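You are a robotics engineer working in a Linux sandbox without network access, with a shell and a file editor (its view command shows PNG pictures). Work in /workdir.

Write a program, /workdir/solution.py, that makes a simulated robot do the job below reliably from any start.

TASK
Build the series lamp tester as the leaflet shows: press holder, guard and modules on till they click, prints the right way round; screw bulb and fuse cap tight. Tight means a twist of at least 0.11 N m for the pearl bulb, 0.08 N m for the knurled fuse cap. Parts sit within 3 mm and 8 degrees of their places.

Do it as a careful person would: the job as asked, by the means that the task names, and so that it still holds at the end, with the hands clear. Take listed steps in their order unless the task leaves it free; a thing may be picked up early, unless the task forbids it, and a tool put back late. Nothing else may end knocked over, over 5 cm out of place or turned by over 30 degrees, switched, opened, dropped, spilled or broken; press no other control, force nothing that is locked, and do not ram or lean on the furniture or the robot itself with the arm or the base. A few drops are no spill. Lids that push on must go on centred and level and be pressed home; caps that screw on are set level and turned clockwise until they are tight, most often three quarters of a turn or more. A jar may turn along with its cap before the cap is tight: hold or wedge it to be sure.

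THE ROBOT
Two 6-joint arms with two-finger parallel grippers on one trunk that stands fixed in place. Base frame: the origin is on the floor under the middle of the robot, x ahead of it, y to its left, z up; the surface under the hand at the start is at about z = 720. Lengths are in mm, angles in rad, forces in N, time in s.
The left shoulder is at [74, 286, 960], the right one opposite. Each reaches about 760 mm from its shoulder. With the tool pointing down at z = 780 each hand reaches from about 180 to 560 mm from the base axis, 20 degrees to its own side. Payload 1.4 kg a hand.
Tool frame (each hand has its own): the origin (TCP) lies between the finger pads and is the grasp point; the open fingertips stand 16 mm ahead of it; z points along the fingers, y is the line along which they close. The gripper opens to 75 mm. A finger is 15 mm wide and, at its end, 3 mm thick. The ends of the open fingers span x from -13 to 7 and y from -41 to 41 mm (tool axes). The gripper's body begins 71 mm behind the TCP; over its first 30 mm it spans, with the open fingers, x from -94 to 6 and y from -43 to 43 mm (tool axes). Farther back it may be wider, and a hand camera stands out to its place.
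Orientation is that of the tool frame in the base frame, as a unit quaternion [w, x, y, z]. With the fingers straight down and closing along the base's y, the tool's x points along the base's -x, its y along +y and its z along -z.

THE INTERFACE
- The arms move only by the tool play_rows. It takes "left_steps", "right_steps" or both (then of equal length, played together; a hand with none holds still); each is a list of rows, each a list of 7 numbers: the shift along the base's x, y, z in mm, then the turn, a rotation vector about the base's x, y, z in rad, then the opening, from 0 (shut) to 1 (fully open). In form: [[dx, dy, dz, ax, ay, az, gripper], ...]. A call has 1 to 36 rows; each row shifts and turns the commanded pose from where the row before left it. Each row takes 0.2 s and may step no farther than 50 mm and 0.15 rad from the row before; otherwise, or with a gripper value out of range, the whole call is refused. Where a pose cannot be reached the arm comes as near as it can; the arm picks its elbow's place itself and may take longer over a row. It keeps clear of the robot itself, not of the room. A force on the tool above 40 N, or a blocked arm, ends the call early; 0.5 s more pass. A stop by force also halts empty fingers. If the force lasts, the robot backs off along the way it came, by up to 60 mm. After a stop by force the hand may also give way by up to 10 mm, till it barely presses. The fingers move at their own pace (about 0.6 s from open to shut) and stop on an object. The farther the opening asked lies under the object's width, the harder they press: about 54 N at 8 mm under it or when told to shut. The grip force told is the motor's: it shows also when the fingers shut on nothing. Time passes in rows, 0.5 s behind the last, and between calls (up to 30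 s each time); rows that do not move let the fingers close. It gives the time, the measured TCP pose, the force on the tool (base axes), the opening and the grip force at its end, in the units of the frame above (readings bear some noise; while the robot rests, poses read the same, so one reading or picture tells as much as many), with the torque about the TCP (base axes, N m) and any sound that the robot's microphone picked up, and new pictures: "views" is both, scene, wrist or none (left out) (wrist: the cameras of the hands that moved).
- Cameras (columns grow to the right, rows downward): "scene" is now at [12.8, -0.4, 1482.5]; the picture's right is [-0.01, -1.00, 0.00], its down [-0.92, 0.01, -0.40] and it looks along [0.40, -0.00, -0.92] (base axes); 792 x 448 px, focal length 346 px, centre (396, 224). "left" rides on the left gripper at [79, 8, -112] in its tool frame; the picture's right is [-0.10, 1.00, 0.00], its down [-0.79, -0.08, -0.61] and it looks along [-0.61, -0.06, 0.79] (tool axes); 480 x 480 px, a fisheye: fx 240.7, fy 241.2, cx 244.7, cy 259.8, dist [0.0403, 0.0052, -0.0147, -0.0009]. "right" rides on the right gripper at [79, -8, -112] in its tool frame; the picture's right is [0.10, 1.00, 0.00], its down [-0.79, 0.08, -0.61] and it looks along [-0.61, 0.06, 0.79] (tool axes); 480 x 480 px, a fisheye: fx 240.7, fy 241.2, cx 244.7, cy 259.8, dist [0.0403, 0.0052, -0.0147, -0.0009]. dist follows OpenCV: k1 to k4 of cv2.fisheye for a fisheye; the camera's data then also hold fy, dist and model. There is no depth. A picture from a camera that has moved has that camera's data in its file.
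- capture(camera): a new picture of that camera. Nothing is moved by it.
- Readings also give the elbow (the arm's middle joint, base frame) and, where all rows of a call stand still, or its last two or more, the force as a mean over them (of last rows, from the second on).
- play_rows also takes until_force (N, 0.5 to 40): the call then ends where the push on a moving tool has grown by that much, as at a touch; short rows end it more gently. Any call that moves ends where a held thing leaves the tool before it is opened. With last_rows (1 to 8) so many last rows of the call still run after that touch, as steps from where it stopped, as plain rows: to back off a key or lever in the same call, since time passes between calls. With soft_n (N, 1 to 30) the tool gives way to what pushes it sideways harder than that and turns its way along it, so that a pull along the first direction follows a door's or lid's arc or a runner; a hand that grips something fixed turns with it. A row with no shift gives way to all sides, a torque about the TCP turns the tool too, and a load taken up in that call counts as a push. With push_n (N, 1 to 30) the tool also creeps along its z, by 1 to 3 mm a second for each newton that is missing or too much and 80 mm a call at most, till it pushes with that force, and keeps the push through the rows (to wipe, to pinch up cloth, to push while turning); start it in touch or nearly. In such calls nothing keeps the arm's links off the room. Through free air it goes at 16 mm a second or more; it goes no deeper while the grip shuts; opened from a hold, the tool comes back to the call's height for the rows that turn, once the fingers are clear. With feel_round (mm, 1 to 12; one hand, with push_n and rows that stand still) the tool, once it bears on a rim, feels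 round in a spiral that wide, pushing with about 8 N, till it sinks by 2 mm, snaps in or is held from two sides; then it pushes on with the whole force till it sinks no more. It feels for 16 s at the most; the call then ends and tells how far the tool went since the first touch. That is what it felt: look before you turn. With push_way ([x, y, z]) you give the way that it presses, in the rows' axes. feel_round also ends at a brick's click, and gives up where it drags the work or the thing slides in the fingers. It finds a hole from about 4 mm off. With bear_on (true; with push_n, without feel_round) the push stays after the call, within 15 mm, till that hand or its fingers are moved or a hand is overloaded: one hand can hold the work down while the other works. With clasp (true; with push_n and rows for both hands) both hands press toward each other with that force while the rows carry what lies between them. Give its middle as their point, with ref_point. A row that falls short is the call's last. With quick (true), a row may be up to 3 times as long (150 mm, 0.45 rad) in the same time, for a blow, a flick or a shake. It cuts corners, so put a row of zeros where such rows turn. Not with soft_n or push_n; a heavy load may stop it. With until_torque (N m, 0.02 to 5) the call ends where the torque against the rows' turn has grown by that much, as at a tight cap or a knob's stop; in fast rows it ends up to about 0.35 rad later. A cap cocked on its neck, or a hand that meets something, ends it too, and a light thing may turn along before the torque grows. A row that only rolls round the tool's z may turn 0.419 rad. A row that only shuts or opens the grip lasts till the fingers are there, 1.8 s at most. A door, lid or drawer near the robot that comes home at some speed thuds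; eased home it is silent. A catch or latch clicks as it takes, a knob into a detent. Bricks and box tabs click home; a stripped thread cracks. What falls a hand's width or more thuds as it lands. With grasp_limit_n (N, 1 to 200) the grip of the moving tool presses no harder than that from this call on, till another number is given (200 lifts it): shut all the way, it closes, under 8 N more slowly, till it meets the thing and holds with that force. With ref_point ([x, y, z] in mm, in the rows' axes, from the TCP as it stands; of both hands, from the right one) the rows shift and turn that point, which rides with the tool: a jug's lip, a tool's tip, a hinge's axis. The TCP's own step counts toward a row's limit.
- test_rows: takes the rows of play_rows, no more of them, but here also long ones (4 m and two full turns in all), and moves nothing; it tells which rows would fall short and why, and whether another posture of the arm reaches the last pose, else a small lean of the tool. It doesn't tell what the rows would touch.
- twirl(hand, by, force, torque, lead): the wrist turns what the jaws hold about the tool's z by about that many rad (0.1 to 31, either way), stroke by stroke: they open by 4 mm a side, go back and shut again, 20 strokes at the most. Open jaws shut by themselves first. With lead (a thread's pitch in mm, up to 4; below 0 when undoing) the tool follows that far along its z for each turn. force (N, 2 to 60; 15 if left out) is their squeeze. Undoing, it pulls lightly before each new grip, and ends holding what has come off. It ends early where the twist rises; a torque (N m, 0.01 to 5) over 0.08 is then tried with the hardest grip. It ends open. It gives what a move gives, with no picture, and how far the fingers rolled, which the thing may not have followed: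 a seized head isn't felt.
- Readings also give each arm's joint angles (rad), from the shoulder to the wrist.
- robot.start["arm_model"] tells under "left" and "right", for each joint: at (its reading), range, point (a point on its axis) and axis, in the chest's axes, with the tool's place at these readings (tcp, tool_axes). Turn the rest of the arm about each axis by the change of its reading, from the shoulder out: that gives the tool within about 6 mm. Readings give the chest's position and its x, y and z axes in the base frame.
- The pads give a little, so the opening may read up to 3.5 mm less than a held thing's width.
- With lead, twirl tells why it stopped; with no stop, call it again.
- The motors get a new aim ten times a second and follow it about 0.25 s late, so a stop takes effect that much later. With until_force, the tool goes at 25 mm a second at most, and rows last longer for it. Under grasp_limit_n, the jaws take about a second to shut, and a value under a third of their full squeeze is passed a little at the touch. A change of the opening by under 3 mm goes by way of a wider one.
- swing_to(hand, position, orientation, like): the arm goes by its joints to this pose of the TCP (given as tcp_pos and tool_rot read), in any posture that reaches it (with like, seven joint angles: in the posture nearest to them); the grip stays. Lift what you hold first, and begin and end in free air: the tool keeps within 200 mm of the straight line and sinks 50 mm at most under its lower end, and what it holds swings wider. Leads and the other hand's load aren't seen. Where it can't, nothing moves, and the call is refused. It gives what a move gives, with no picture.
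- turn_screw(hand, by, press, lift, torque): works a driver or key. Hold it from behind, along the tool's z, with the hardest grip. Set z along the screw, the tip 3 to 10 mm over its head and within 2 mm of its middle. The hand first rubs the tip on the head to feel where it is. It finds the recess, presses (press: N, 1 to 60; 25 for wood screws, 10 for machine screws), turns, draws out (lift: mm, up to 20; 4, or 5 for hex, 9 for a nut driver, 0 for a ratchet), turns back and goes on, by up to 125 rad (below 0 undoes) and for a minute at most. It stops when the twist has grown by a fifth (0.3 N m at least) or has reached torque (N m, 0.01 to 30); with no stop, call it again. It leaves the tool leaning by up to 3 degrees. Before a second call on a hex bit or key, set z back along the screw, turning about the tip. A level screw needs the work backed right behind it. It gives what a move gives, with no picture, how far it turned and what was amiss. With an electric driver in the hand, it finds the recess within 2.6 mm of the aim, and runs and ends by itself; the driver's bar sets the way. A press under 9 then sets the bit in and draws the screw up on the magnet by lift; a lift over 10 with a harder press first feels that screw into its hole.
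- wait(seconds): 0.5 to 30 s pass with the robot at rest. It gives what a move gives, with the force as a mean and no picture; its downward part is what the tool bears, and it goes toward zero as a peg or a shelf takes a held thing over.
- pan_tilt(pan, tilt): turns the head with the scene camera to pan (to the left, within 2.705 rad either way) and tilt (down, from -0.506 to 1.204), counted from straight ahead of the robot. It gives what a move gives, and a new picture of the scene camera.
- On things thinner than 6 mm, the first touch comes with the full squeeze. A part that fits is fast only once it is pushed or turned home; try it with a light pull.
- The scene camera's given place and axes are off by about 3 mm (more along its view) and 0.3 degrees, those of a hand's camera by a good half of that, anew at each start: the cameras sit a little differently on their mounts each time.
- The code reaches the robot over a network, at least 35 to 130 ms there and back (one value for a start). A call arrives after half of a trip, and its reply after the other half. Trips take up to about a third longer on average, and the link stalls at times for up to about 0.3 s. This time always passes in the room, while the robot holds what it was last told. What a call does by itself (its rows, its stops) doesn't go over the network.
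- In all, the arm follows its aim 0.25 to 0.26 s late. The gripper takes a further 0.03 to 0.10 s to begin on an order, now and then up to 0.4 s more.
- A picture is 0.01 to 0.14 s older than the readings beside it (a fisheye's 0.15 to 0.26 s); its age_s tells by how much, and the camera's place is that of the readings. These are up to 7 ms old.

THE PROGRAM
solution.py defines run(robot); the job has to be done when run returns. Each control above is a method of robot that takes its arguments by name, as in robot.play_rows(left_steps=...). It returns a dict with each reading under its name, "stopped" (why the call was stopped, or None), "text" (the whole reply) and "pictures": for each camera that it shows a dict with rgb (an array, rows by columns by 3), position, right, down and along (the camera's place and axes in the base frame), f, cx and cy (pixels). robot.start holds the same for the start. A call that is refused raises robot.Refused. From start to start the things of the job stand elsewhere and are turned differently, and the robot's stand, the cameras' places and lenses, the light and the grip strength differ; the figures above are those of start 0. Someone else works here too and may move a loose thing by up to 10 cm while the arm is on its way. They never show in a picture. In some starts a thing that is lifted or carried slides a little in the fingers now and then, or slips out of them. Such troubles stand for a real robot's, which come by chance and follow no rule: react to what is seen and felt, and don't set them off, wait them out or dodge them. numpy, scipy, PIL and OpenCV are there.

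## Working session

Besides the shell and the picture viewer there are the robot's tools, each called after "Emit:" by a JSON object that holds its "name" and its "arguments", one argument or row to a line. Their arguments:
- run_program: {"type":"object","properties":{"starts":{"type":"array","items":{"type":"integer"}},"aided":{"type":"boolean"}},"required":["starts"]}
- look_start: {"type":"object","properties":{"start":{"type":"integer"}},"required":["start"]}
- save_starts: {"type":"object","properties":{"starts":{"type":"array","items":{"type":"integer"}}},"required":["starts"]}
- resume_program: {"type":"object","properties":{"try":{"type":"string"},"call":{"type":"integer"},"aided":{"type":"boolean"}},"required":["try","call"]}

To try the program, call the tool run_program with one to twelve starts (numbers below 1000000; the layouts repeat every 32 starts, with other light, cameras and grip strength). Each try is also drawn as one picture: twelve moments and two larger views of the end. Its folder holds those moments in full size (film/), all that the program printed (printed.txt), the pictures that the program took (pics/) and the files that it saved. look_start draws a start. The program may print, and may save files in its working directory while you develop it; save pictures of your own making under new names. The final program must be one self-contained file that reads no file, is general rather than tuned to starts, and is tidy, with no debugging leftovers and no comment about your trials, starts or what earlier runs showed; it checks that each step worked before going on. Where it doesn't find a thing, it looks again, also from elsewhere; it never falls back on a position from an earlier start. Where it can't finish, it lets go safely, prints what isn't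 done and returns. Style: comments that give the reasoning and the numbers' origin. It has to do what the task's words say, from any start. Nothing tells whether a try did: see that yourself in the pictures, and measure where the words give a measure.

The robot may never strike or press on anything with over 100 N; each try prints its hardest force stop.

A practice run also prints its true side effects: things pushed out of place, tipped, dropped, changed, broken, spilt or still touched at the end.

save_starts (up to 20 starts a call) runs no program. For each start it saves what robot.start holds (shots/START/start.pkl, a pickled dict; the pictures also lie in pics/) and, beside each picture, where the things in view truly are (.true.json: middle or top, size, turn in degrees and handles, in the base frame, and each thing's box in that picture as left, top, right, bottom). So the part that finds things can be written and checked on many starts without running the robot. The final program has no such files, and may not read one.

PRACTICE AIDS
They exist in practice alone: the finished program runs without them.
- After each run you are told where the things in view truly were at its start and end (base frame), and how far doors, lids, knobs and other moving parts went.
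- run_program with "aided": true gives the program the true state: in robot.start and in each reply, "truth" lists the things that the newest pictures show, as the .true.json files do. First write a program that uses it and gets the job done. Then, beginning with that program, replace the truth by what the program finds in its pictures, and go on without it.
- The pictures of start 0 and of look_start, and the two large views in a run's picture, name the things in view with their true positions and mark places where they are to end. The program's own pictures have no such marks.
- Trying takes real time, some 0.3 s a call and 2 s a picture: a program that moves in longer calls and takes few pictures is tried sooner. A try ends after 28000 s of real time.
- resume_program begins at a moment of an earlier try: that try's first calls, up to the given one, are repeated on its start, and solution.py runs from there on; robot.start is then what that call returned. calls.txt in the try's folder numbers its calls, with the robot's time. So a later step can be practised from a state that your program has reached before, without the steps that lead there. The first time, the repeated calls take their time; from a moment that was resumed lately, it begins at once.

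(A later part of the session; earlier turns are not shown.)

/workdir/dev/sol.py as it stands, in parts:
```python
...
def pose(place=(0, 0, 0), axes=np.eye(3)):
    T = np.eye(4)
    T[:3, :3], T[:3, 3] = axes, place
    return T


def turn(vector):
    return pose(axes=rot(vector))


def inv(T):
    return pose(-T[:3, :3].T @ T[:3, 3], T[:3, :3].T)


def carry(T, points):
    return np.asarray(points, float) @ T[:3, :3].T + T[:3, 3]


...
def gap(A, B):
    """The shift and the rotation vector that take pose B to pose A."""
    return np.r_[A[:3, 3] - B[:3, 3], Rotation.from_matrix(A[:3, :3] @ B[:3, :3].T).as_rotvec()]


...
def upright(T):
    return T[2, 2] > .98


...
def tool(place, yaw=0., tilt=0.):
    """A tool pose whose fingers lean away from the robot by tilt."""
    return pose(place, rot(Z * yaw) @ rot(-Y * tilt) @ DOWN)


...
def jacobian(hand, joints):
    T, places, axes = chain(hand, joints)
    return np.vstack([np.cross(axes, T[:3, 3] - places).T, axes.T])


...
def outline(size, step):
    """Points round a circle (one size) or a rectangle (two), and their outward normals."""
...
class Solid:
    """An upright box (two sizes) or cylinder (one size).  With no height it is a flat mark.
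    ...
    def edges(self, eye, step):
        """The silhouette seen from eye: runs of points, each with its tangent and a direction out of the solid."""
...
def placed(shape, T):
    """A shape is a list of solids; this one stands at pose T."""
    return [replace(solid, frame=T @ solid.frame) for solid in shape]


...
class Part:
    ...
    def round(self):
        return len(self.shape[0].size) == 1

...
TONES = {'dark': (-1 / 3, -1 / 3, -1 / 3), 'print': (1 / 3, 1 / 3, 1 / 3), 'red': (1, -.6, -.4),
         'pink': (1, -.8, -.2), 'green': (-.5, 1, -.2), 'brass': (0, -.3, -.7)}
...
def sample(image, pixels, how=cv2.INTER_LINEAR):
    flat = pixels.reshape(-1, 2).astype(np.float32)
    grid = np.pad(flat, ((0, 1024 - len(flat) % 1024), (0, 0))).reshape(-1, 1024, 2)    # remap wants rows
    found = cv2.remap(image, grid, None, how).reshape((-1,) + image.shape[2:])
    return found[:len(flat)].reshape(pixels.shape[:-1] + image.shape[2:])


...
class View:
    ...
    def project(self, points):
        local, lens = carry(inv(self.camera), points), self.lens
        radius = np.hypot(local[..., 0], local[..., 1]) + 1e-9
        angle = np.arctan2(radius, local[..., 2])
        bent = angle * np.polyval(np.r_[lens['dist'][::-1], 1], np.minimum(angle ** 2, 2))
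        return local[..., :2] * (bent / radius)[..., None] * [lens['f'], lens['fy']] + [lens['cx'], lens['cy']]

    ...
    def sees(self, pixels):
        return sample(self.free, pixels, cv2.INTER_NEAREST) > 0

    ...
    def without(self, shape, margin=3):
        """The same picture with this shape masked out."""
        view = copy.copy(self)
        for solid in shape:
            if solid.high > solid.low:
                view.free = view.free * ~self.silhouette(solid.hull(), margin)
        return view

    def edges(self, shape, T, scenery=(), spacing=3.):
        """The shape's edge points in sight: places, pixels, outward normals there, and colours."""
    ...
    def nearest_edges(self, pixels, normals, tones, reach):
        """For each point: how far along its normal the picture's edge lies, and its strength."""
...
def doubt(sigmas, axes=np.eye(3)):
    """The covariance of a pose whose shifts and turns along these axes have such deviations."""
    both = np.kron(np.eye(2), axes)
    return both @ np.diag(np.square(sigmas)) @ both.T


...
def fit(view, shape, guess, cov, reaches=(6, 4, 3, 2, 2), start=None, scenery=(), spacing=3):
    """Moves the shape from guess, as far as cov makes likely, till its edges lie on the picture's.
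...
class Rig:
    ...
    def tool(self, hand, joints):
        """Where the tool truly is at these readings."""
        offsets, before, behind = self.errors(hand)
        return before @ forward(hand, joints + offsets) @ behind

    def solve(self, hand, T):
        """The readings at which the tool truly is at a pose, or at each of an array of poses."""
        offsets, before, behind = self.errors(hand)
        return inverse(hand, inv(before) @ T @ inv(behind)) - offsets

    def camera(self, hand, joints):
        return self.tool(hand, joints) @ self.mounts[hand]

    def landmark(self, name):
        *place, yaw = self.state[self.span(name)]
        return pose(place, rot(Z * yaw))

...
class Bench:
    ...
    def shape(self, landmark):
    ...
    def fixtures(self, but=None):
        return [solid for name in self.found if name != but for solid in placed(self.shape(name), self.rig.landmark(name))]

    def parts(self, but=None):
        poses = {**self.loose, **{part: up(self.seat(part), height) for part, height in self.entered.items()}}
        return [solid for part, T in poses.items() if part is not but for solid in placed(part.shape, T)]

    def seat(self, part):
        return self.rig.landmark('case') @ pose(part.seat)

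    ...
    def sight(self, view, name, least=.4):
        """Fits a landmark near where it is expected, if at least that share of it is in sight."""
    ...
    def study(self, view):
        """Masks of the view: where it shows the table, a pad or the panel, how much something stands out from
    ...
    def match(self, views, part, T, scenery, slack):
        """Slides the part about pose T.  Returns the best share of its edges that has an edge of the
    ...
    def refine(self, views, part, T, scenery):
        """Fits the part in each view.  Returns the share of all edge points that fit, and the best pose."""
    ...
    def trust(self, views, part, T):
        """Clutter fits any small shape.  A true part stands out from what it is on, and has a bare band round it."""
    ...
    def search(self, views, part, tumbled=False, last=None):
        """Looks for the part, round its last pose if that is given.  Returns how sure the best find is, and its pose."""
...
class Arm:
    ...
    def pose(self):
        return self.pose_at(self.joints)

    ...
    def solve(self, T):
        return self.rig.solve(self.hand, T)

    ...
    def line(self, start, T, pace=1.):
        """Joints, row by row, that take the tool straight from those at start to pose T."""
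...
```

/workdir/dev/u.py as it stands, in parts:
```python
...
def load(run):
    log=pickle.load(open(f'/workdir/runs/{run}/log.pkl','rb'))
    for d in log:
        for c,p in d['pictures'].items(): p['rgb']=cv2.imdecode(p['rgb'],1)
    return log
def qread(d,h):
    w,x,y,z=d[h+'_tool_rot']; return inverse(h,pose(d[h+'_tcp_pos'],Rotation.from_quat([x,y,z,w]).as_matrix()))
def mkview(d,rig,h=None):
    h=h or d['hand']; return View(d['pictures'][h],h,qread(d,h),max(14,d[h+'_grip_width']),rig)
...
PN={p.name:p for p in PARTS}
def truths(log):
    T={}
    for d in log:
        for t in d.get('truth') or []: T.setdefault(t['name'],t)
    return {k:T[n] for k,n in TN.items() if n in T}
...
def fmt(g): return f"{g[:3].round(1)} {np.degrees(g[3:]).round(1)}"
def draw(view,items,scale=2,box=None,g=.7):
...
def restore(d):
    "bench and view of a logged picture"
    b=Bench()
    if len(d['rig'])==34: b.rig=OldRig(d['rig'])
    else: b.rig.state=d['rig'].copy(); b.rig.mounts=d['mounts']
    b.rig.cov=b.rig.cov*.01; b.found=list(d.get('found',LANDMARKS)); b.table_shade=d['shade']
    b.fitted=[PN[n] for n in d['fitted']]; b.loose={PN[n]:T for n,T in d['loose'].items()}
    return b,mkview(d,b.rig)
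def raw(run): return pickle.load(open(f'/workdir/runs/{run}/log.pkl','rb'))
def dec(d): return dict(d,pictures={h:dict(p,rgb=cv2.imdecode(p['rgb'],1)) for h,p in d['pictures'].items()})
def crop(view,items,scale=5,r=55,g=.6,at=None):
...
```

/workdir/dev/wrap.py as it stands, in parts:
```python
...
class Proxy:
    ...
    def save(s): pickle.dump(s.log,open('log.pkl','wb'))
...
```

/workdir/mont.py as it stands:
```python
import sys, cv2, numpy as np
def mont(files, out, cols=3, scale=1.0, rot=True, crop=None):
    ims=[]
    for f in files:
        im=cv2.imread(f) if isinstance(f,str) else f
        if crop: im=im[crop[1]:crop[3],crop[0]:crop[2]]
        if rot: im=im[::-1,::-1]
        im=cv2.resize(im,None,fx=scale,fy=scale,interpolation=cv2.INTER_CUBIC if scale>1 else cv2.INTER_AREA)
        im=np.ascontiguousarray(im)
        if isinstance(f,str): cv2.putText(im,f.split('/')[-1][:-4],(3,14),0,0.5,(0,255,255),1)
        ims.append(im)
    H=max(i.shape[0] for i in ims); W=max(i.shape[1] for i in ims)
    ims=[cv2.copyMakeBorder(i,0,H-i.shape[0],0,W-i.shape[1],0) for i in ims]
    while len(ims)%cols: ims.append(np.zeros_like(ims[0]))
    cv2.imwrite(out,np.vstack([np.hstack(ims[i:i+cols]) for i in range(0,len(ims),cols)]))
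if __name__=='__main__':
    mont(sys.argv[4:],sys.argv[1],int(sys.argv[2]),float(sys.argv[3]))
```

```bash
cd /workdir/dev; export OPENBLAS_NUM_THREADS=1; cat > w2.py <<'EOF'
from u import *
log=raw(sys.argv[1]); p=PN[sys.argv[2]]; ims=[]
for k in map(int,sys.argv[3:]):
    d=dec(log[k]); b,v=restore(d); last=b.loose[p]; sure,T=b.search([v],p,not upright(last),last)
    print(k,sure,'trust',b.trust([v],p,T),'match',b.match([v],p,T,b.fixtures(),3)[0],b.refine([v],p,T,b.fixtures())[0])
    plain,odd,col=b.study(v); im=draw(v,[(p.shape,T)],1)
    o=np.dstack([odd*255,plain*80,odd*255]).astype(np.uint8); ims.append(np.vstack([im,o]))
cv2.imwrite('/workdir/v/a.png',np.hstack(ims))
EOF
python3 w2.py 022_start209 "fuse cap" 197 237
```

```text
197 0.026809277760132914 trust 0.05348054124391411 match 0.7161290322580645 0.5
237 0.021373686987057022 trust 0.04869079200237666 match 0.6967741935483871 0.45
```

View /workdir/v/a.png

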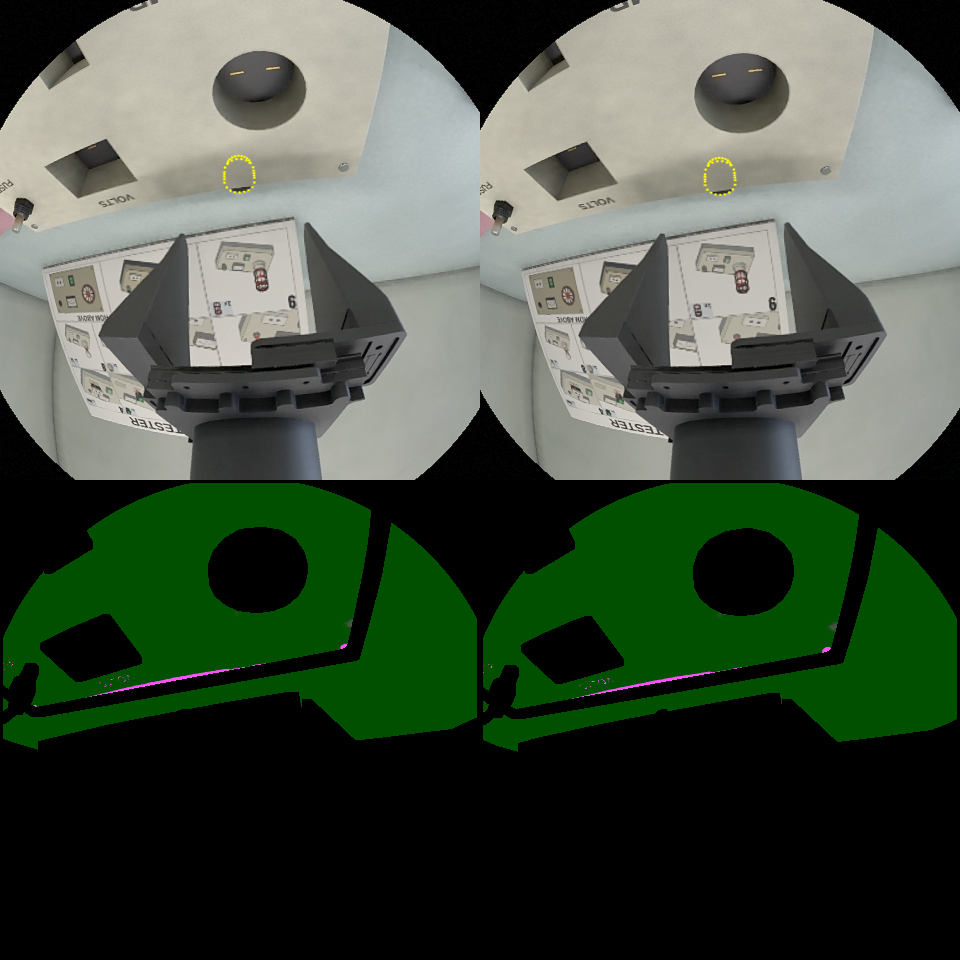

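```bash
cd /workdir/dev; export OPENBLAS_NUM_THREADS=1; cat > w3.py <<'EOF'
from u import *
log=raw(sys.argv[1]); a,z=int(sys.argv[2]),int(sys.argv[3]); ref=None
for k in range(a,z):
    d=log[k]; h=d['hand']
    if d['tag'] not in('insert','go_in'): continue
    q=qread(d,h)
    if ref is None and d['pictures']: b0,_=restore(dec(d)); ref=q; C0=b0.rig.landmark('case')
    if ref is None: continue
    s=f"{k} rows {len(d['kw'][h+'_steps']):2d} q {((q-ref)*1000).round().astype(int)}"
    if d['pictures']:
        d=dec(d); v=mkview(d,b0.rig); n,H=d['held'][h]; m=v.without(placed(PN[n].shape,b0.rig.tool(h,q)@H),6)
        f=fit(m,b0.shape('case'),C0,doubt([3,3,3,.01,.01,.01]),(6,4,3,2,2))
        T=b0.rig.tool(h,q); true=C0@inv(f.pose)@T; g=gap(true,T)
        s=s.ljust(50)+f" pic-read {fmt(g)} dq {(np.linalg.solve(jacobian(h,q),g)*1000).round().astype(int)} {f.score:.2f}"
    print(s)
EOF
python3 w3.py 022_start209 37 115
```

```text
38 rows  1 q [0 0 0 0 0 0]                         pic-read [-0.   0.8 -1.6] [-0.1  0.8  0.3] dq [ -1  17 -27  22   7   6] 0.93
39 rows  3 q [ -2  -6  23 -30   2  -8]
40 rows 12 q [  0  -5  19 -22   2  -3]
41 rows 12 q [  1  -4  18 -22   2  -8]
42 rows  1 q [  1  -4  18 -22   2  -8]             pic-read [-1.5  0.4 -0.6] [ 0.  -0.1 -0.1] dq [ 2 -6 13 -9  0 -5] 0.97
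43 rows  6 q [  0  -7  20 -24   1  -7]
44 rows  2 q [ -1 -17 -10  16   1  -6]
45 rows  2 q [ -2   2 -18   0   4   1]
46 rows 12 q [ -2   7 -15  17   4   2]
47 rows 12 q [ -1   8 -18  15   3  -1]
48 rows 12 q [ -3   8 -13  16   4   3]
49 rows 12 q [ -2   5 -10   9   3  -1]
50 rows  1 q [ -3   5 -12  11   3   0]             pic-read [-0.6  2.  -1.6] [-0.   0.8  0.4] dq [  2  18 -28  22   7   5] 0.94
51 rows 12 q [ -4  -5  14 -12   2  -5]
52 rows  1 q [ -4  -5  14 -12   2  -5]             pic-read [-2.7  1.8 -1.3] [ 0.  -0.1 -0.1] dq [  6  -7  19 -14  -1  -9] 0.94
53 rows 12 q [ -6   3 -19  16   5   6]
54 rows 12 q [ -6   6 -16  14   3   4]
55 rows  1 q [ -6   6 -17  15   3   4]             pic-read [-0.3  1.9 -1.2] [0.  0.7 0.4] dq [  2  16 -26  20   6   6] 0.93
56 rows 12 q [ -4  -6  17 -14   2  -7]
57 rows  1 q [ -4  -6  17 -14   2  -7]             pic-read [-2.2  0.9 -1.5] [ 0.  -0.2 -0.1] dq [  4  -8  22 -16  -1  -6] 0.94
58 rows 12 q [ -4   3 -14  11   3  -1]
59 rows 12 q [ -3   7 -19  13   2   0]
60 rows 12 q [ -4   7 -14  13   2   1]
61 rows  1 q [ -4   7 -14  13   2   1]             pic-read [-0.4  1.4 -1.1] [0.  0.8 0.3] dq [  0  16 -26  21   8   5] 0.90
62 rows  3 q [  1  -6  24 -30  -7 -11]
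63 rows 12 q [ -1  -4  19 -23  -3  -6]
64 rows 12 q [  0   0  11 -17  -2  -7]
65 rows  1 q [  0   0  11 -17  -2  -7]             pic-read [-1.8  0.6 -1. ] [ 0.1 -0.1 -0.1] dq [  3  -8  19 -14   0  -6] 0.94
66 rows  6 q [  0  -5  14 -17  -3  -5]
67 rows  2 q [  0 -14  -6  16  -5  -7]
68 rows  2 q [ -2  -1 -19   7   0   0]
69 rows 12 q [ -2   9 -15  16   2   2]
70 rows 12 q [-1  6 -6  6 -1  1]
71 rows 12 q [ -3   5 -12  11   3   1]
72 rows  1 q [ -2   6 -13  12   0   2]             pic-read [-0.5  2.  -1.4] [0.  0.8 0.4] dq [  1  17 -28  23   8   5] 0.94
73 rows 12 q [  0  -4  12  -8  -3 -12]
74 rows 12 q [  1  -8  23 -21  -2 -10]
75 rows 12 q [  0 -15  33 -23  -2  -9]
76 rows 12 q [  0  -8  15 -14  -1 -14]
77 rows  1 q [  0  -8  15 -14  -1 -14]             pic-read [-1.9  1.3 -1.4] [ 0.1  0.1 -0. ] dq [ 4 -2  9 -5  2 -4] 0.97
78 rows  3 q [  1  -1  13 -24  -1  -9]
79 rows 12 q [  1  10 -11   1   0  -4]
80 rows 12 q [  1   5   2 -10   2  -1]
81 rows  1 q [  1   5   2 -10   2  -1]             pic-read [ 0.3  0.6 -0.6] [-0.   0.6  0.2] dq [ -1  14 -24  20   5   5] 0.90
82 rows  6 q [  0   1   5 -12   1   0]
83 rows  2 q [ -1  -6 -24  28   1  -2]
84 rows  2 q [  4   1 -23  14  -3   0]
85 rows 12 q [  2   9 -18  12   1  -2]
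86 rows 12 q [ 3  2 -9 12  2  1]
87 rows 12 q [  1   4 -20  14  -1  -1]
88 rows 12 q [  2   8 -17  17  -2   1]
89 rows  1 q [  2   8 -19  19  -2   1]             pic-read [-0.4  1.6 -1. ] [0.  0.7 0.3] dq [  1  15 -25  20   7   5] 0.91
90 rows 12 q [-10   8 -16   9   5  10]
91 rows 12 q [ -8   9 -18  19   2   5]
92 rows 12 q [ -8  11 -26  22   4   8]
93 rows 12 q [ -6  10 -15  10  -1   6]
94 rows  1 q [ -6  11 -15  11  -1   6]             pic-read [ 0.1  1.  -0.8] [-0.1  0.6  0.2] dq [  0  15 -25  20   3   4] 0.92
95 rows 12 q [ -5  -8  14 -10   2  -2]
96 rows 12 q [ -1  -7  13 -16  -2  -8]
97 rows 12 q [-4 -5  4 -4  3 -7]
98 rows 12 q [ -2  -8  18 -14   2  -2]
99 rows  1 q [ -2  -8  18 -14   2  -2]             pic-read [-2.2  1.5 -1.3] [ 0.  -0.  -0.2] dq [ 5 -4 12 -9  0 -8] 0.95
100 rows 12 q [ -5   8 -11   7   3   5]
101 rows 12 q [ -6  10 -13   7   0   6]
102 rows 12 q [-7  5 -5  8  1  7]
103 rows 12 q [ -7   4 -14  14   5  10]
104 rows  1 q [ -7   4 -14  14   5  10]            pic-read [-0.3  1.8 -0.8] [-0.1  0.6  0.3] dq [  2  16 -27  22   4   3] 0.92
105 rows 12 q [ -7   6 -17  11   0   7]
106 rows 12 q [ -7  14 -27  22   3   7]
107 rows 12 q [ -9   7 -13  13   1   9]
108 rows 12 q [ -9  11 -29  22  -2   9]
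109 rows  1 q [ -8  11 -30  23  -2   8]            pic-read [-0.2  1.7 -0.9] [0.  0.6 0.4] dq [  1  14 -24  19   6   6] 0.93
110 rows 12 q [ -7  -6  13 -10  -1  -4]
111 rows 12 q [ -4  -7  13 -10   0  -5]
112 rows  1 q [ -4  -7  12 -10   0  -5]            pic-read [-1.9  0.2 -1.4] [ 0.1 -0.  -0.3] dq [  2  -6  17 -12   1  -7] 0.94
113 rows  3 q [ -5  -3  19 -34   0   0]
114 rows 12 q [-3  9 -8 -9 -1  3]
```

```bash
cd /workdir/dev; export OPENBLAS_NUM_THREADS=1; cat > w4.py <<'EOF'
from u import *
log=raw(sys.argv[1]); ims=[]
for k in map(int,sys.argv[2:]):
    d=dec(log[k]); h=d['hand']; b,v=restore(d); q=qread(d,h); n,H=d['held'][h]; m=v.without(placed(PN[n].shape,b.rig.tool(h,q)@H),6)
    C0=b.rig.landmark('case'); f=fit(m,b.shape('case'),C0,doubt([3,3,3,.01,.01,.01]),(6,4,3,2,2))
    pts,pix,nor,col=m.edges(b.shape('case'),f.pose); s=m.sees(pix); pix,nor,col=pix[s],nor[s],col[s]
    off,st=m.nearest_edges(pix,nor,np.array([TONES.get(c,(0,0,0)) for c in col]),2)
    im=cv2.resize((255*(v.lens['rgb'][...,::-1]/255.)**.7).astype(np.uint8),None,fx=2.6,fy=2.6,interpolation=cv2.INTER_CUBIC)[:720]
    for p,nn,o,ss in zip(pix,nor,off,st):
        a=((p+.5)*2.6-.5); cv2.circle(im,tuple(a.round().astype(int)),1,(0,255,255),-1)
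        if ss>2: cv2.line(im,tuple(a.round().astype(int)),tuple((a+nn*o*20).round().astype(int)),(0,0,255),1)
    ims.append(im); print(k,f.score,np.sqrt(np.diag(f.cov)).round(4))
cv2.imwrite('/workdir/v/a.png',np.vstack(ims))
EOF
python3 w4.py 022_start209 55 57
```

```text
55 0.8854625550660793 [0.12 0.16 0.26 0.   0.01 0.  ]
57 0.9511111111111111 [0.1  0.15 0.25 0.   0.01 0.  ]
```

View /workdir/v/a.png

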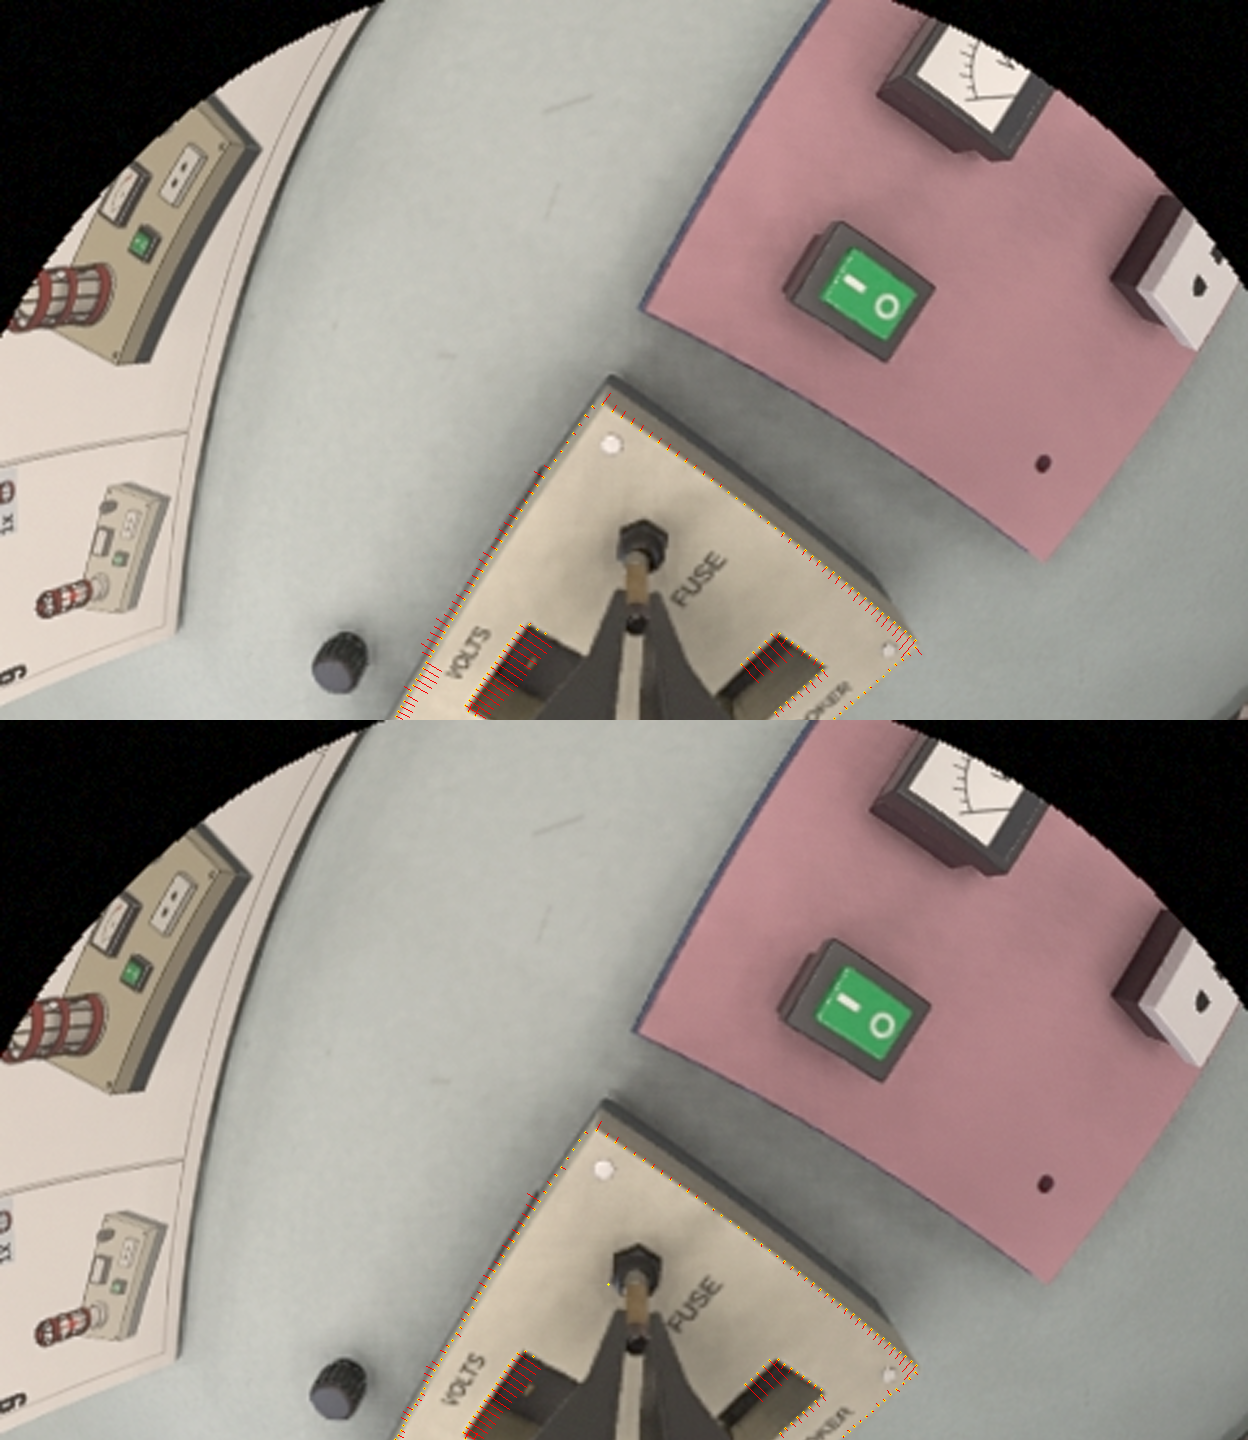

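```bash
cd /workdir/dev; export OPENBLAS_NUM_THREADS=1; cat > x1.py <<'EOF'
"dataset: all insert pictures of runs 020, 022"
from u import *
D=[]
for f in sorted(glob.glob('/workdir/runs/02[02]_*/log.pkl')):
    run=f.split('/')[-2]; log=raw(run); n={}
    for k,d in enumerate(log):
        if d['tag']=='insert' and d['pictures'] and d['held']:
            name=d['held'][d['hand']][0]; n[name]=n.get(name,0)+1
            if n[name]<=(24 if name=='fuse' else 6): D.append(dict(d,run=run,k=k,name=name,case=truths(log)['case']))
pickle.dump(D,open('ins.pkl','wb')); print(len(D),sum(d['name']=='fuse' for d in D))
EOF
python3 x1.py; cat > x2.py <<'EOF'
from u import *
D=pickle.load(open('ins.pkl','rb'))[::2]; R=[]
for d in D:
    d=dec(d); h=d['hand']; b,v=restore(d); q=qread(d,h); n,H=d['held'][h]; m=v.without(placed(PN[n].shape,b.rig.tool(h,q)@H),6).without(b.parts())
    C0=b.rig.landmark('case'); S=b.shape('case'); f=fit(m,S,C0,doubt([3,3,3,.01,.01,.01]),(6,4,3,2,2))
    pts,pix,nor,col=m.edges(S,f.pose); s=m.sees(pix); pts,pix,nor,col=pts[s],pix[s],nor[s],col[s]
    off,st=m.nearest_edges(pix,nor,np.array([TONES.get(c,(0,0,0)) for c in col]),2)
    L=carry(inv(f.pose),pts); low=np.sum((m.project(carry(f.pose,L-24*Z))-pix)*nor,1)
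    a,c=(sample(m.rgb,pix+k*2.5*nor).mean(1) for k in(-1,1))
    flat=abs(L[:,2])<.01; kind=np.where(flat&(col=='cream'),0,np.where(flat&(col=='dark'),1,2))
    R.append(np.c_[kind,low,off,st,np.log(a/c)])
R=np.vstack(R); R=R[R[:,3]>2]; np.save('/tmp/x2.npy',R)
for kind in(0,1):
    print('kind',kind)
    for lo,hi in zip([-99,-8,-3,-1,0,1,2,3,4,6,9],[-8,-3,-1,0,1,2,3,4,6,9,99]):
        s=R[(R[:,0]==kind)&(R[:,1]>lo)&(R[:,1]<=hi)]
        if len(s): print(f'  low {lo}..{hi} n {len(s)} mean {s[:,2].mean():.2f} sd {s[:,2].std():.2f} strength {np.median(s[:,3]):.0f} logratio {np.median(s[:,4]):.2f}')
    for lo,hi in zip(np.arange(-2.4,1.6,.4),np.arange(-2,2,.4)):
        s=R[(R[:,0]==kind)&(R[:,4]>lo)&(R[:,4]<=hi)&((R[:,1]>6)|(R[:,1]<-1))]
        if len(s)>20: print(f'  ratio {lo:.1f} n {len(s)} mean {s[:,2].mean():.2f} sd {s[:,2].std():.2f}')
EOF
timeout 500 python3 x2.py
```

```text
311 85
kind 0
  low -99..-8 n 36104 mean -0.04 sd 0.30 strength 28 logratio 0.20
  low -8..-3 n 4718 mean -0.03 sd 0.18 strength 43 logratio 0.38
  low -3..-1 n 510 mean 0.01 sd 0.13 strength 69 logratio 0.72
  low -1..0 n 773 mean -0.02 sd 0.13 strength 52 logratio 0.48
  low 0..1 n 192 mean 0.04 sd 0.27 strength 68 logratio 1.05
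  low 1..2 n 1245 mean 0.05 sd 0.44 strength 49 logratio 0.60
  low 2..3 n 1241 mean 0.21 sd 0.52 strength 44 logratio 0.61
  low 3..4 n 1193 mean -0.01 sd 0.26 strength 45 logratio 0.56
  low 4..6 n 2054 mean -0.06 sd 0.32 strength 46 logratio 0.52
  low 6..9 n 1941 mean 0.02 sd 0.18 strength 54 logratio 0.59
  low 9..99 n 3442 mean 0.09 sd 0.23 strength 42 logratio 0.55
  ratio -1.2 n 72 mean -0.86 sd 0.77
  ratio -0.8 n 150 mean -1.31 sd 0.71
  ratio -0.4 n 3693 mean -0.20 sd 0.66
  ratio -0.0 n 30230 mean -0.03 sd 0.19
  ratio 0.4 n 9879 mean 0.02 sd 0.16
  ratio 0.8 n 1753 mean 0.06 sd 0.19
  ratio 1.2 n 744 mean 0.11 sd 0.16
kind 1
  low -99..-8 n 4222 mean -0.34 sd 0.21 strength 82 logratio -1.11
  low -8..-3 n 1232 mean -0.22 sd 0.20 strength 98 logratio -1.28
  low -3..-1 n 560 mean -0.18 sd 0.28 strength 94 logratio -1.17
  low -1..0 n 150 mean -0.31 sd 0.26 strength 101 logratio -1.48
  low 0..1 n 181 mean -0.21 sd 0.14 strength 109 logratio -1.35
  low 1..2 n 180 mean -0.28 sd 0.16 strength 101 logratio -1.44
  low 2..3 n 275 mean -0.29 sd 0.16 strength 97 logratio -1.21
  low 3..4 n 129 mean -0.30 sd 0.16 strength 101 logratio -1.35
  low 4..6 n 683 mean -0.52 sd 0.51 strength 98 logratio -1.36
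  low 6..9 n 956 mean -0.26 sd 0.16 strength 94 logratio -1.40
  low 9..99 n 3078 mean -0.29 sd 0.27 strength 91 logratio -1.50
  ratio -2.4 n 290 mean -0.37 sd 0.19
  ratio -2.0 n 1460 mean -0.25 sd 0.22
  ratio -1.6 n 3792 mean -0.29 sd 0.23
  ratio -1.2 n 3562 mean -0.28 sd 0.24
  ratio -0.8 n 697 mean -0.38 sd 0.23
  ratio -0.4 n 81 mean -0.38 sd 0.49
```

```bash
cd /workdir/dev; export OPENBLAS_NUM_THREADS=1; cat > x3.py <<'EOF'
from u import *
D=pickle.load(open('ins.pkl','rb')); ims=[]; seen=set()
def hexnut(af=14,h=3.5,yaw=0,dia=11.,top=10.):
    F=pose((33,-88,0))
    return [Solid((af,af/3**.5),0,h,'dark',frame=F@turn(Z*(yaw+k*np.pi/3))) for k in range(3)]+[Solid((dia,),h,top,'dark','ts',frame=F)]
if __name__=='__main__':
  for d in D:
    if d['name']!='fuse' or d['run'] in seen: continue
    seen.add(d['run']); d=dec(d); h=d['hand']; b,v=restore(d); q=qread(d,h); n,H=d['held'][h]; m=v.without(placed(PN[n].shape,b.rig.tool(h,q)@H),6).without(b.parts())
    C0=b.rig.landmark('case'); f=fit(m,b.shape('case'),C0,doubt([3,3,3,.01,.01,.01]),(6,4,3,2,2))
    ims.append(crop(v,[(hexnut(),f.pose)],scale=9,r=17,at=carry(f.pose,(33,-88,5))))
  cv2.imwrite('/workdir/v/a.png',np.vstack([np.hstack(ims[i:i+4]) for i in(0,4,8,12)]))
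EOF
python3 x3.py
```

```text
(no output)
```

View /workdir/v/a.png

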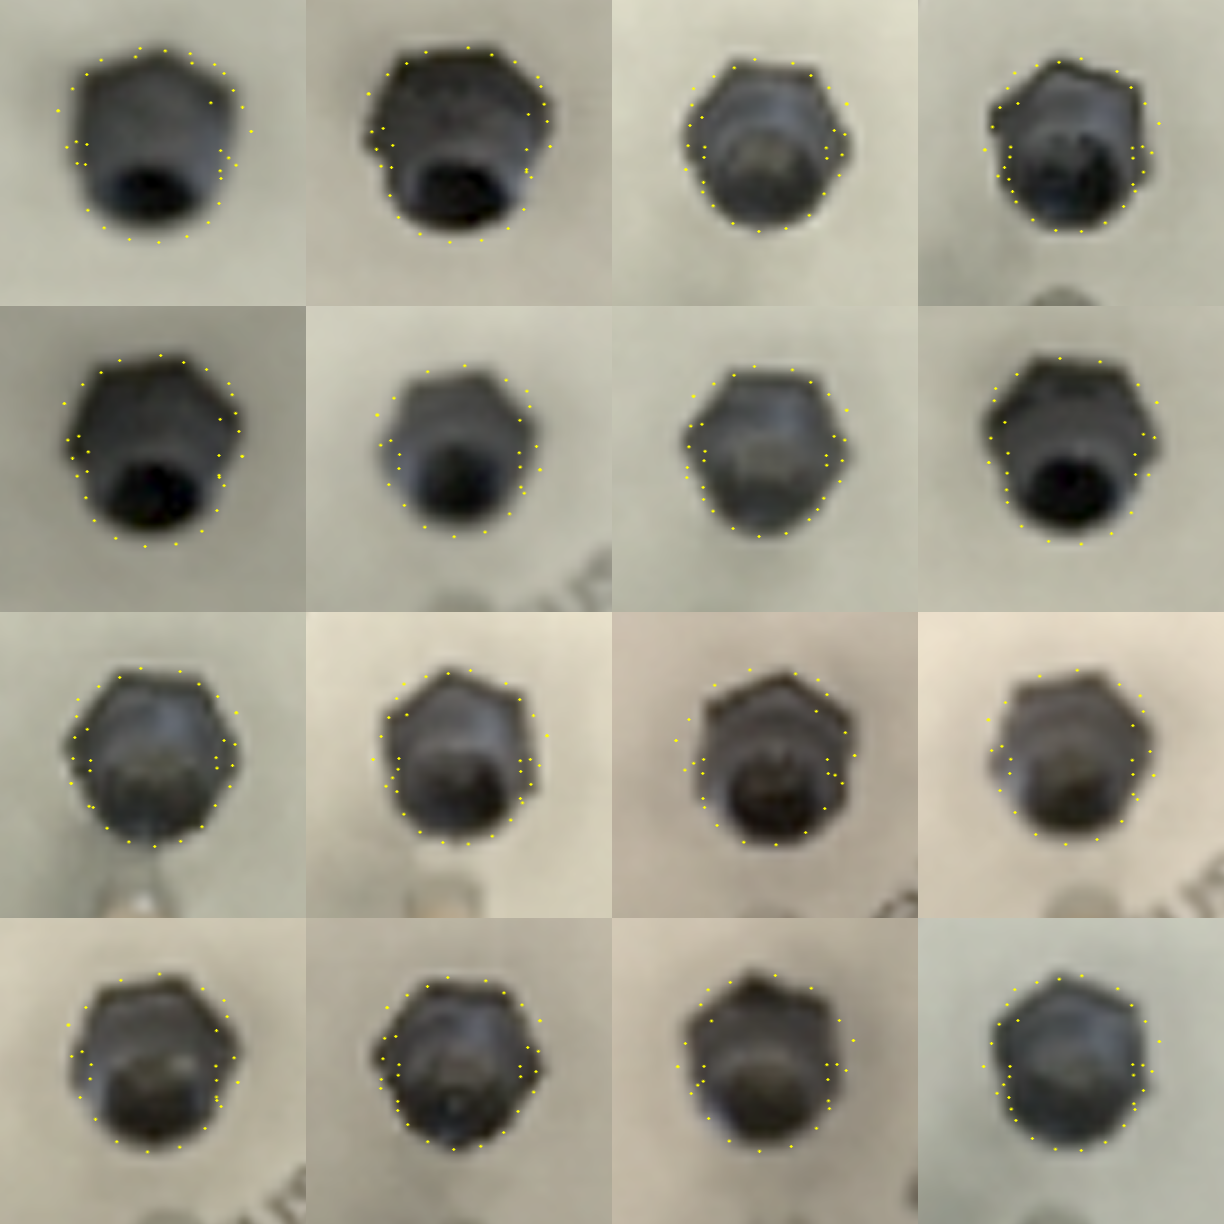

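```bash
cd /workdir/dev; export OPENBLAS_NUM_THREADS=1; cat > x4.py <<'EOF'
from u import *
from x3 import hexnut,D
from scipy.optimize import least_squares
V=[]; seen=set()
for d in D:
    if d['name']!='fuse' or d['run'] in seen: continue
    seen.add(d['run']); d=dec(d); h=d['hand']; b,v=restore(d); q=qread(d,h); n,H=d['held'][h]; m=v.without(placed(PN[n].shape,b.rig.tool(h,q)@H),3).without(b.parts())
    C0=b.rig.landmark('case'); f=fit(m,b.shape('case'),C0,doubt([3,3,3,.01,.01,.01]),(6,4,3,2,2)); V.append((m,f.pose))
def cost(p,show=False):
    S=placed(hexnut(*p),pose((-33,88,0))); c=[]
    for m,T in V:
        G=T@pose((33,-88,0)); f=fit(m,S,G,doubt([1,1,.01,1e-4,1e-4,1e-4]),(2,2),spacing=1.5)
        pts,pix,nor,col=m.edges(S,f.pose,(),1.5); s=m.sees(pix); off,st=m.nearest_edges(pix[s],nor[s],np.tile(TONES['dark'],(s.sum(),1)),2)
        off=off+.25; c.append(np.mean(np.where(st>5,np.minimum(off**2,.8),.8)))
        if show: print(gap(f.pose,G)[:2],f.score,f.count)
    return np.mean(c)
p=np.array([14,3.5,np.pi/6,11,10.]); best=cost(p); print(best,cost([14,3.5,0,11,10]))
for step in(1,.5,.25):
    for i,sc in enumerate([.6,1.2,.08,.6,.8]):
        for sg in(1,-1):
            while True:
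                p2=p.copy(); p2[i]+=sg*sc*step; c=cost(p2)
                if c<best: p,best=p2,c
                else: break
    print(p,best,flush=True)
cost(p,True)
EOF
timeout 550 python3 x4.py
```

```text
0.2321077934615419 0.41925592507999343
[14.    4.7   0.52 11.    9.2 ] 0.20360104726649197
[13.7   5.3   0.52 12.2   8.4 ] 0.12398142272851542
[13.7   5.3   0.52 12.65  8.2 ] 0.1125302258237577
[-0.12 -0.27] 0.9666666666666667 60
[-0.25 -0.3 ] 0.9 60
[0.06 0.13] 0.9344262295081968 61
[0.02 0.04] 0.9666666666666667 60
[-0.31 -0.28] 0.9482758620689655 58
[ 0.28 -0.08] 0.9333333333333333 60
[0.07 0.13] 0.9516129032258065 62
[-0.4 -0.3] 0.9473684210526315 57
[-0.02  0.12] 0.9285714285714286 56
[-0.    0.08] 0.9649122807017544 57
[-0.86 -0.29] 0.9672131147540983 61
[ 0.18 -0.12] 0.9333333333333333 60
[ 0.15 -0.03] 0.9344262295081968 61
[-0.08  0.07] 0.9508196721311475 61
[ 0.15 -0.14] 0.9672131147540983 61
[0.   0.06] 0.9672131147540983 61
```

```bash
cd /workdir/dev; export OPENBLAS_NUM_THREADS=1; cat > x5.py <<'EOF'
from u import *
import sol
from x3 import hexnut,D
from multiprocessing import Pool
cv2.setNumThreads(1)
NUT=hexnut(13.7,5.3,np.pi/6,12.6,8.2); LOC=placed(NUT,pose((-33,88,0))); CASE0=list(sol.CASE); TUBE0=sol.FUSE_TUBE
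E0=Solid.edges; THR=[0]
def edges(s,eye,step):
    runs=E0(s,eye,step)
    if s.size==(130,230) and s.low==s.high and runs and THR[0]:
        r=runs[0]; ring,normals=outline(s.size,step); e=carry(inv(s.frame),eye)-ring
        out=np.sum(e*normals,1); w=24*out/np.sum(e*e,1)*240
        runs=[r[(w>THR[0])|((w<0)&THR[1])]]
    return runs
Solid.edges=edges
def one(i):
    d=dec(D[i]); h=d['hand']; b,v=restore(d); q=qread(d,h); n,H=d['held'][h]; load=placed(PN[n].shape,b.rig.tool(h,q)@H); m=v.without(load,6)
    b.rig.cov=b.rig.cov*3; out=[]; ref=None; sh=b.shape
    for thr,dbl,nut in((0,1,0),(3.5,1,0),(3.5,0,0),(3.5,0,1),(0,1,1)):
        THR[:]=[thr,dbl>0]
        b.shape=(lambda name:[s for s in sh(name) if s is not TUBE0]+NUT) if nut else sh
        f=b.sight(m,'case',.15); G=f.pose@pose((33,-88,0))
        if ref is None and 'fuse' not in d['fitted']:
            r=fit(v.without(load,2),LOC,G,doubt([1.5,1.5,.01,1e-4,1e-4,1e-4]),(3,2,2),spacing=1.5)
            ref=r.pose if r.score>.7 and r.count>25 else False
        S=f.pose@pose(PN[n].seat[:2]+(0,))
        e=(v.project(G[:3,3]+5*Z)-v.project(ref[:3,3]+5*Z))*np.linalg.norm(v.camera[:3,3]-G[:3,3])/240 if ref is not None and ref is not False else [np.nan]*2
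        out.append(np.r_[e,gap(S,b.rig.landmark('case')@pose(PN[n].seat[:2]+(0,))),f.score])
    return out
if __name__=='__main__':
    R=np.array(Pool(2).map(one,range(len(D)),4)); np.save('/tmp/x5.npy',R)
    fuse=np.array([d['name']=='fuse' for d in D])
    for j in range(R.shape[1]):
        e=np.hypot(R[:,j,0],R[:,j,1]); print(j,'fuse',np.nanpercentile(e[fuse],[50,75,90,97,100]),'others',np.nanpercentile(e[~fuse],[50,75,90,97,100]),np.isfinite(e).sum(),'score',np.percentile(R[:,j,8],[0,5,50]))
EOF
timeout 575 python3 x5.py
```

```text
0 fuse [0.14 0.35 1.32 1.48 1.78] others [0.3  0.38 0.45 0.48 0.65] 160 score [0.8  0.86 0.95]
1 fuse [0.11 0.2  0.31 0.43 0.47] others [0.3  0.38 0.45 0.48 0.65] 160 score [0.8  0.86 0.95]
2 fuse [0.11 0.21 0.35 0.46 0.55] others [0.3  0.38 0.43 0.48 0.63] 160 score [0.74 0.86 0.95]
3 fuse [0.09 0.2  0.31 0.43 0.52] others [0.27 0.34 0.38 0.45 0.58] 160 score [0.74 0.86 0.95]
4 fuse [0.11 0.23 0.41 1.23 1.31] others [0.28 0.36 0.41 0.47 0.63] 160 score [0.8  0.87 0.95]
```

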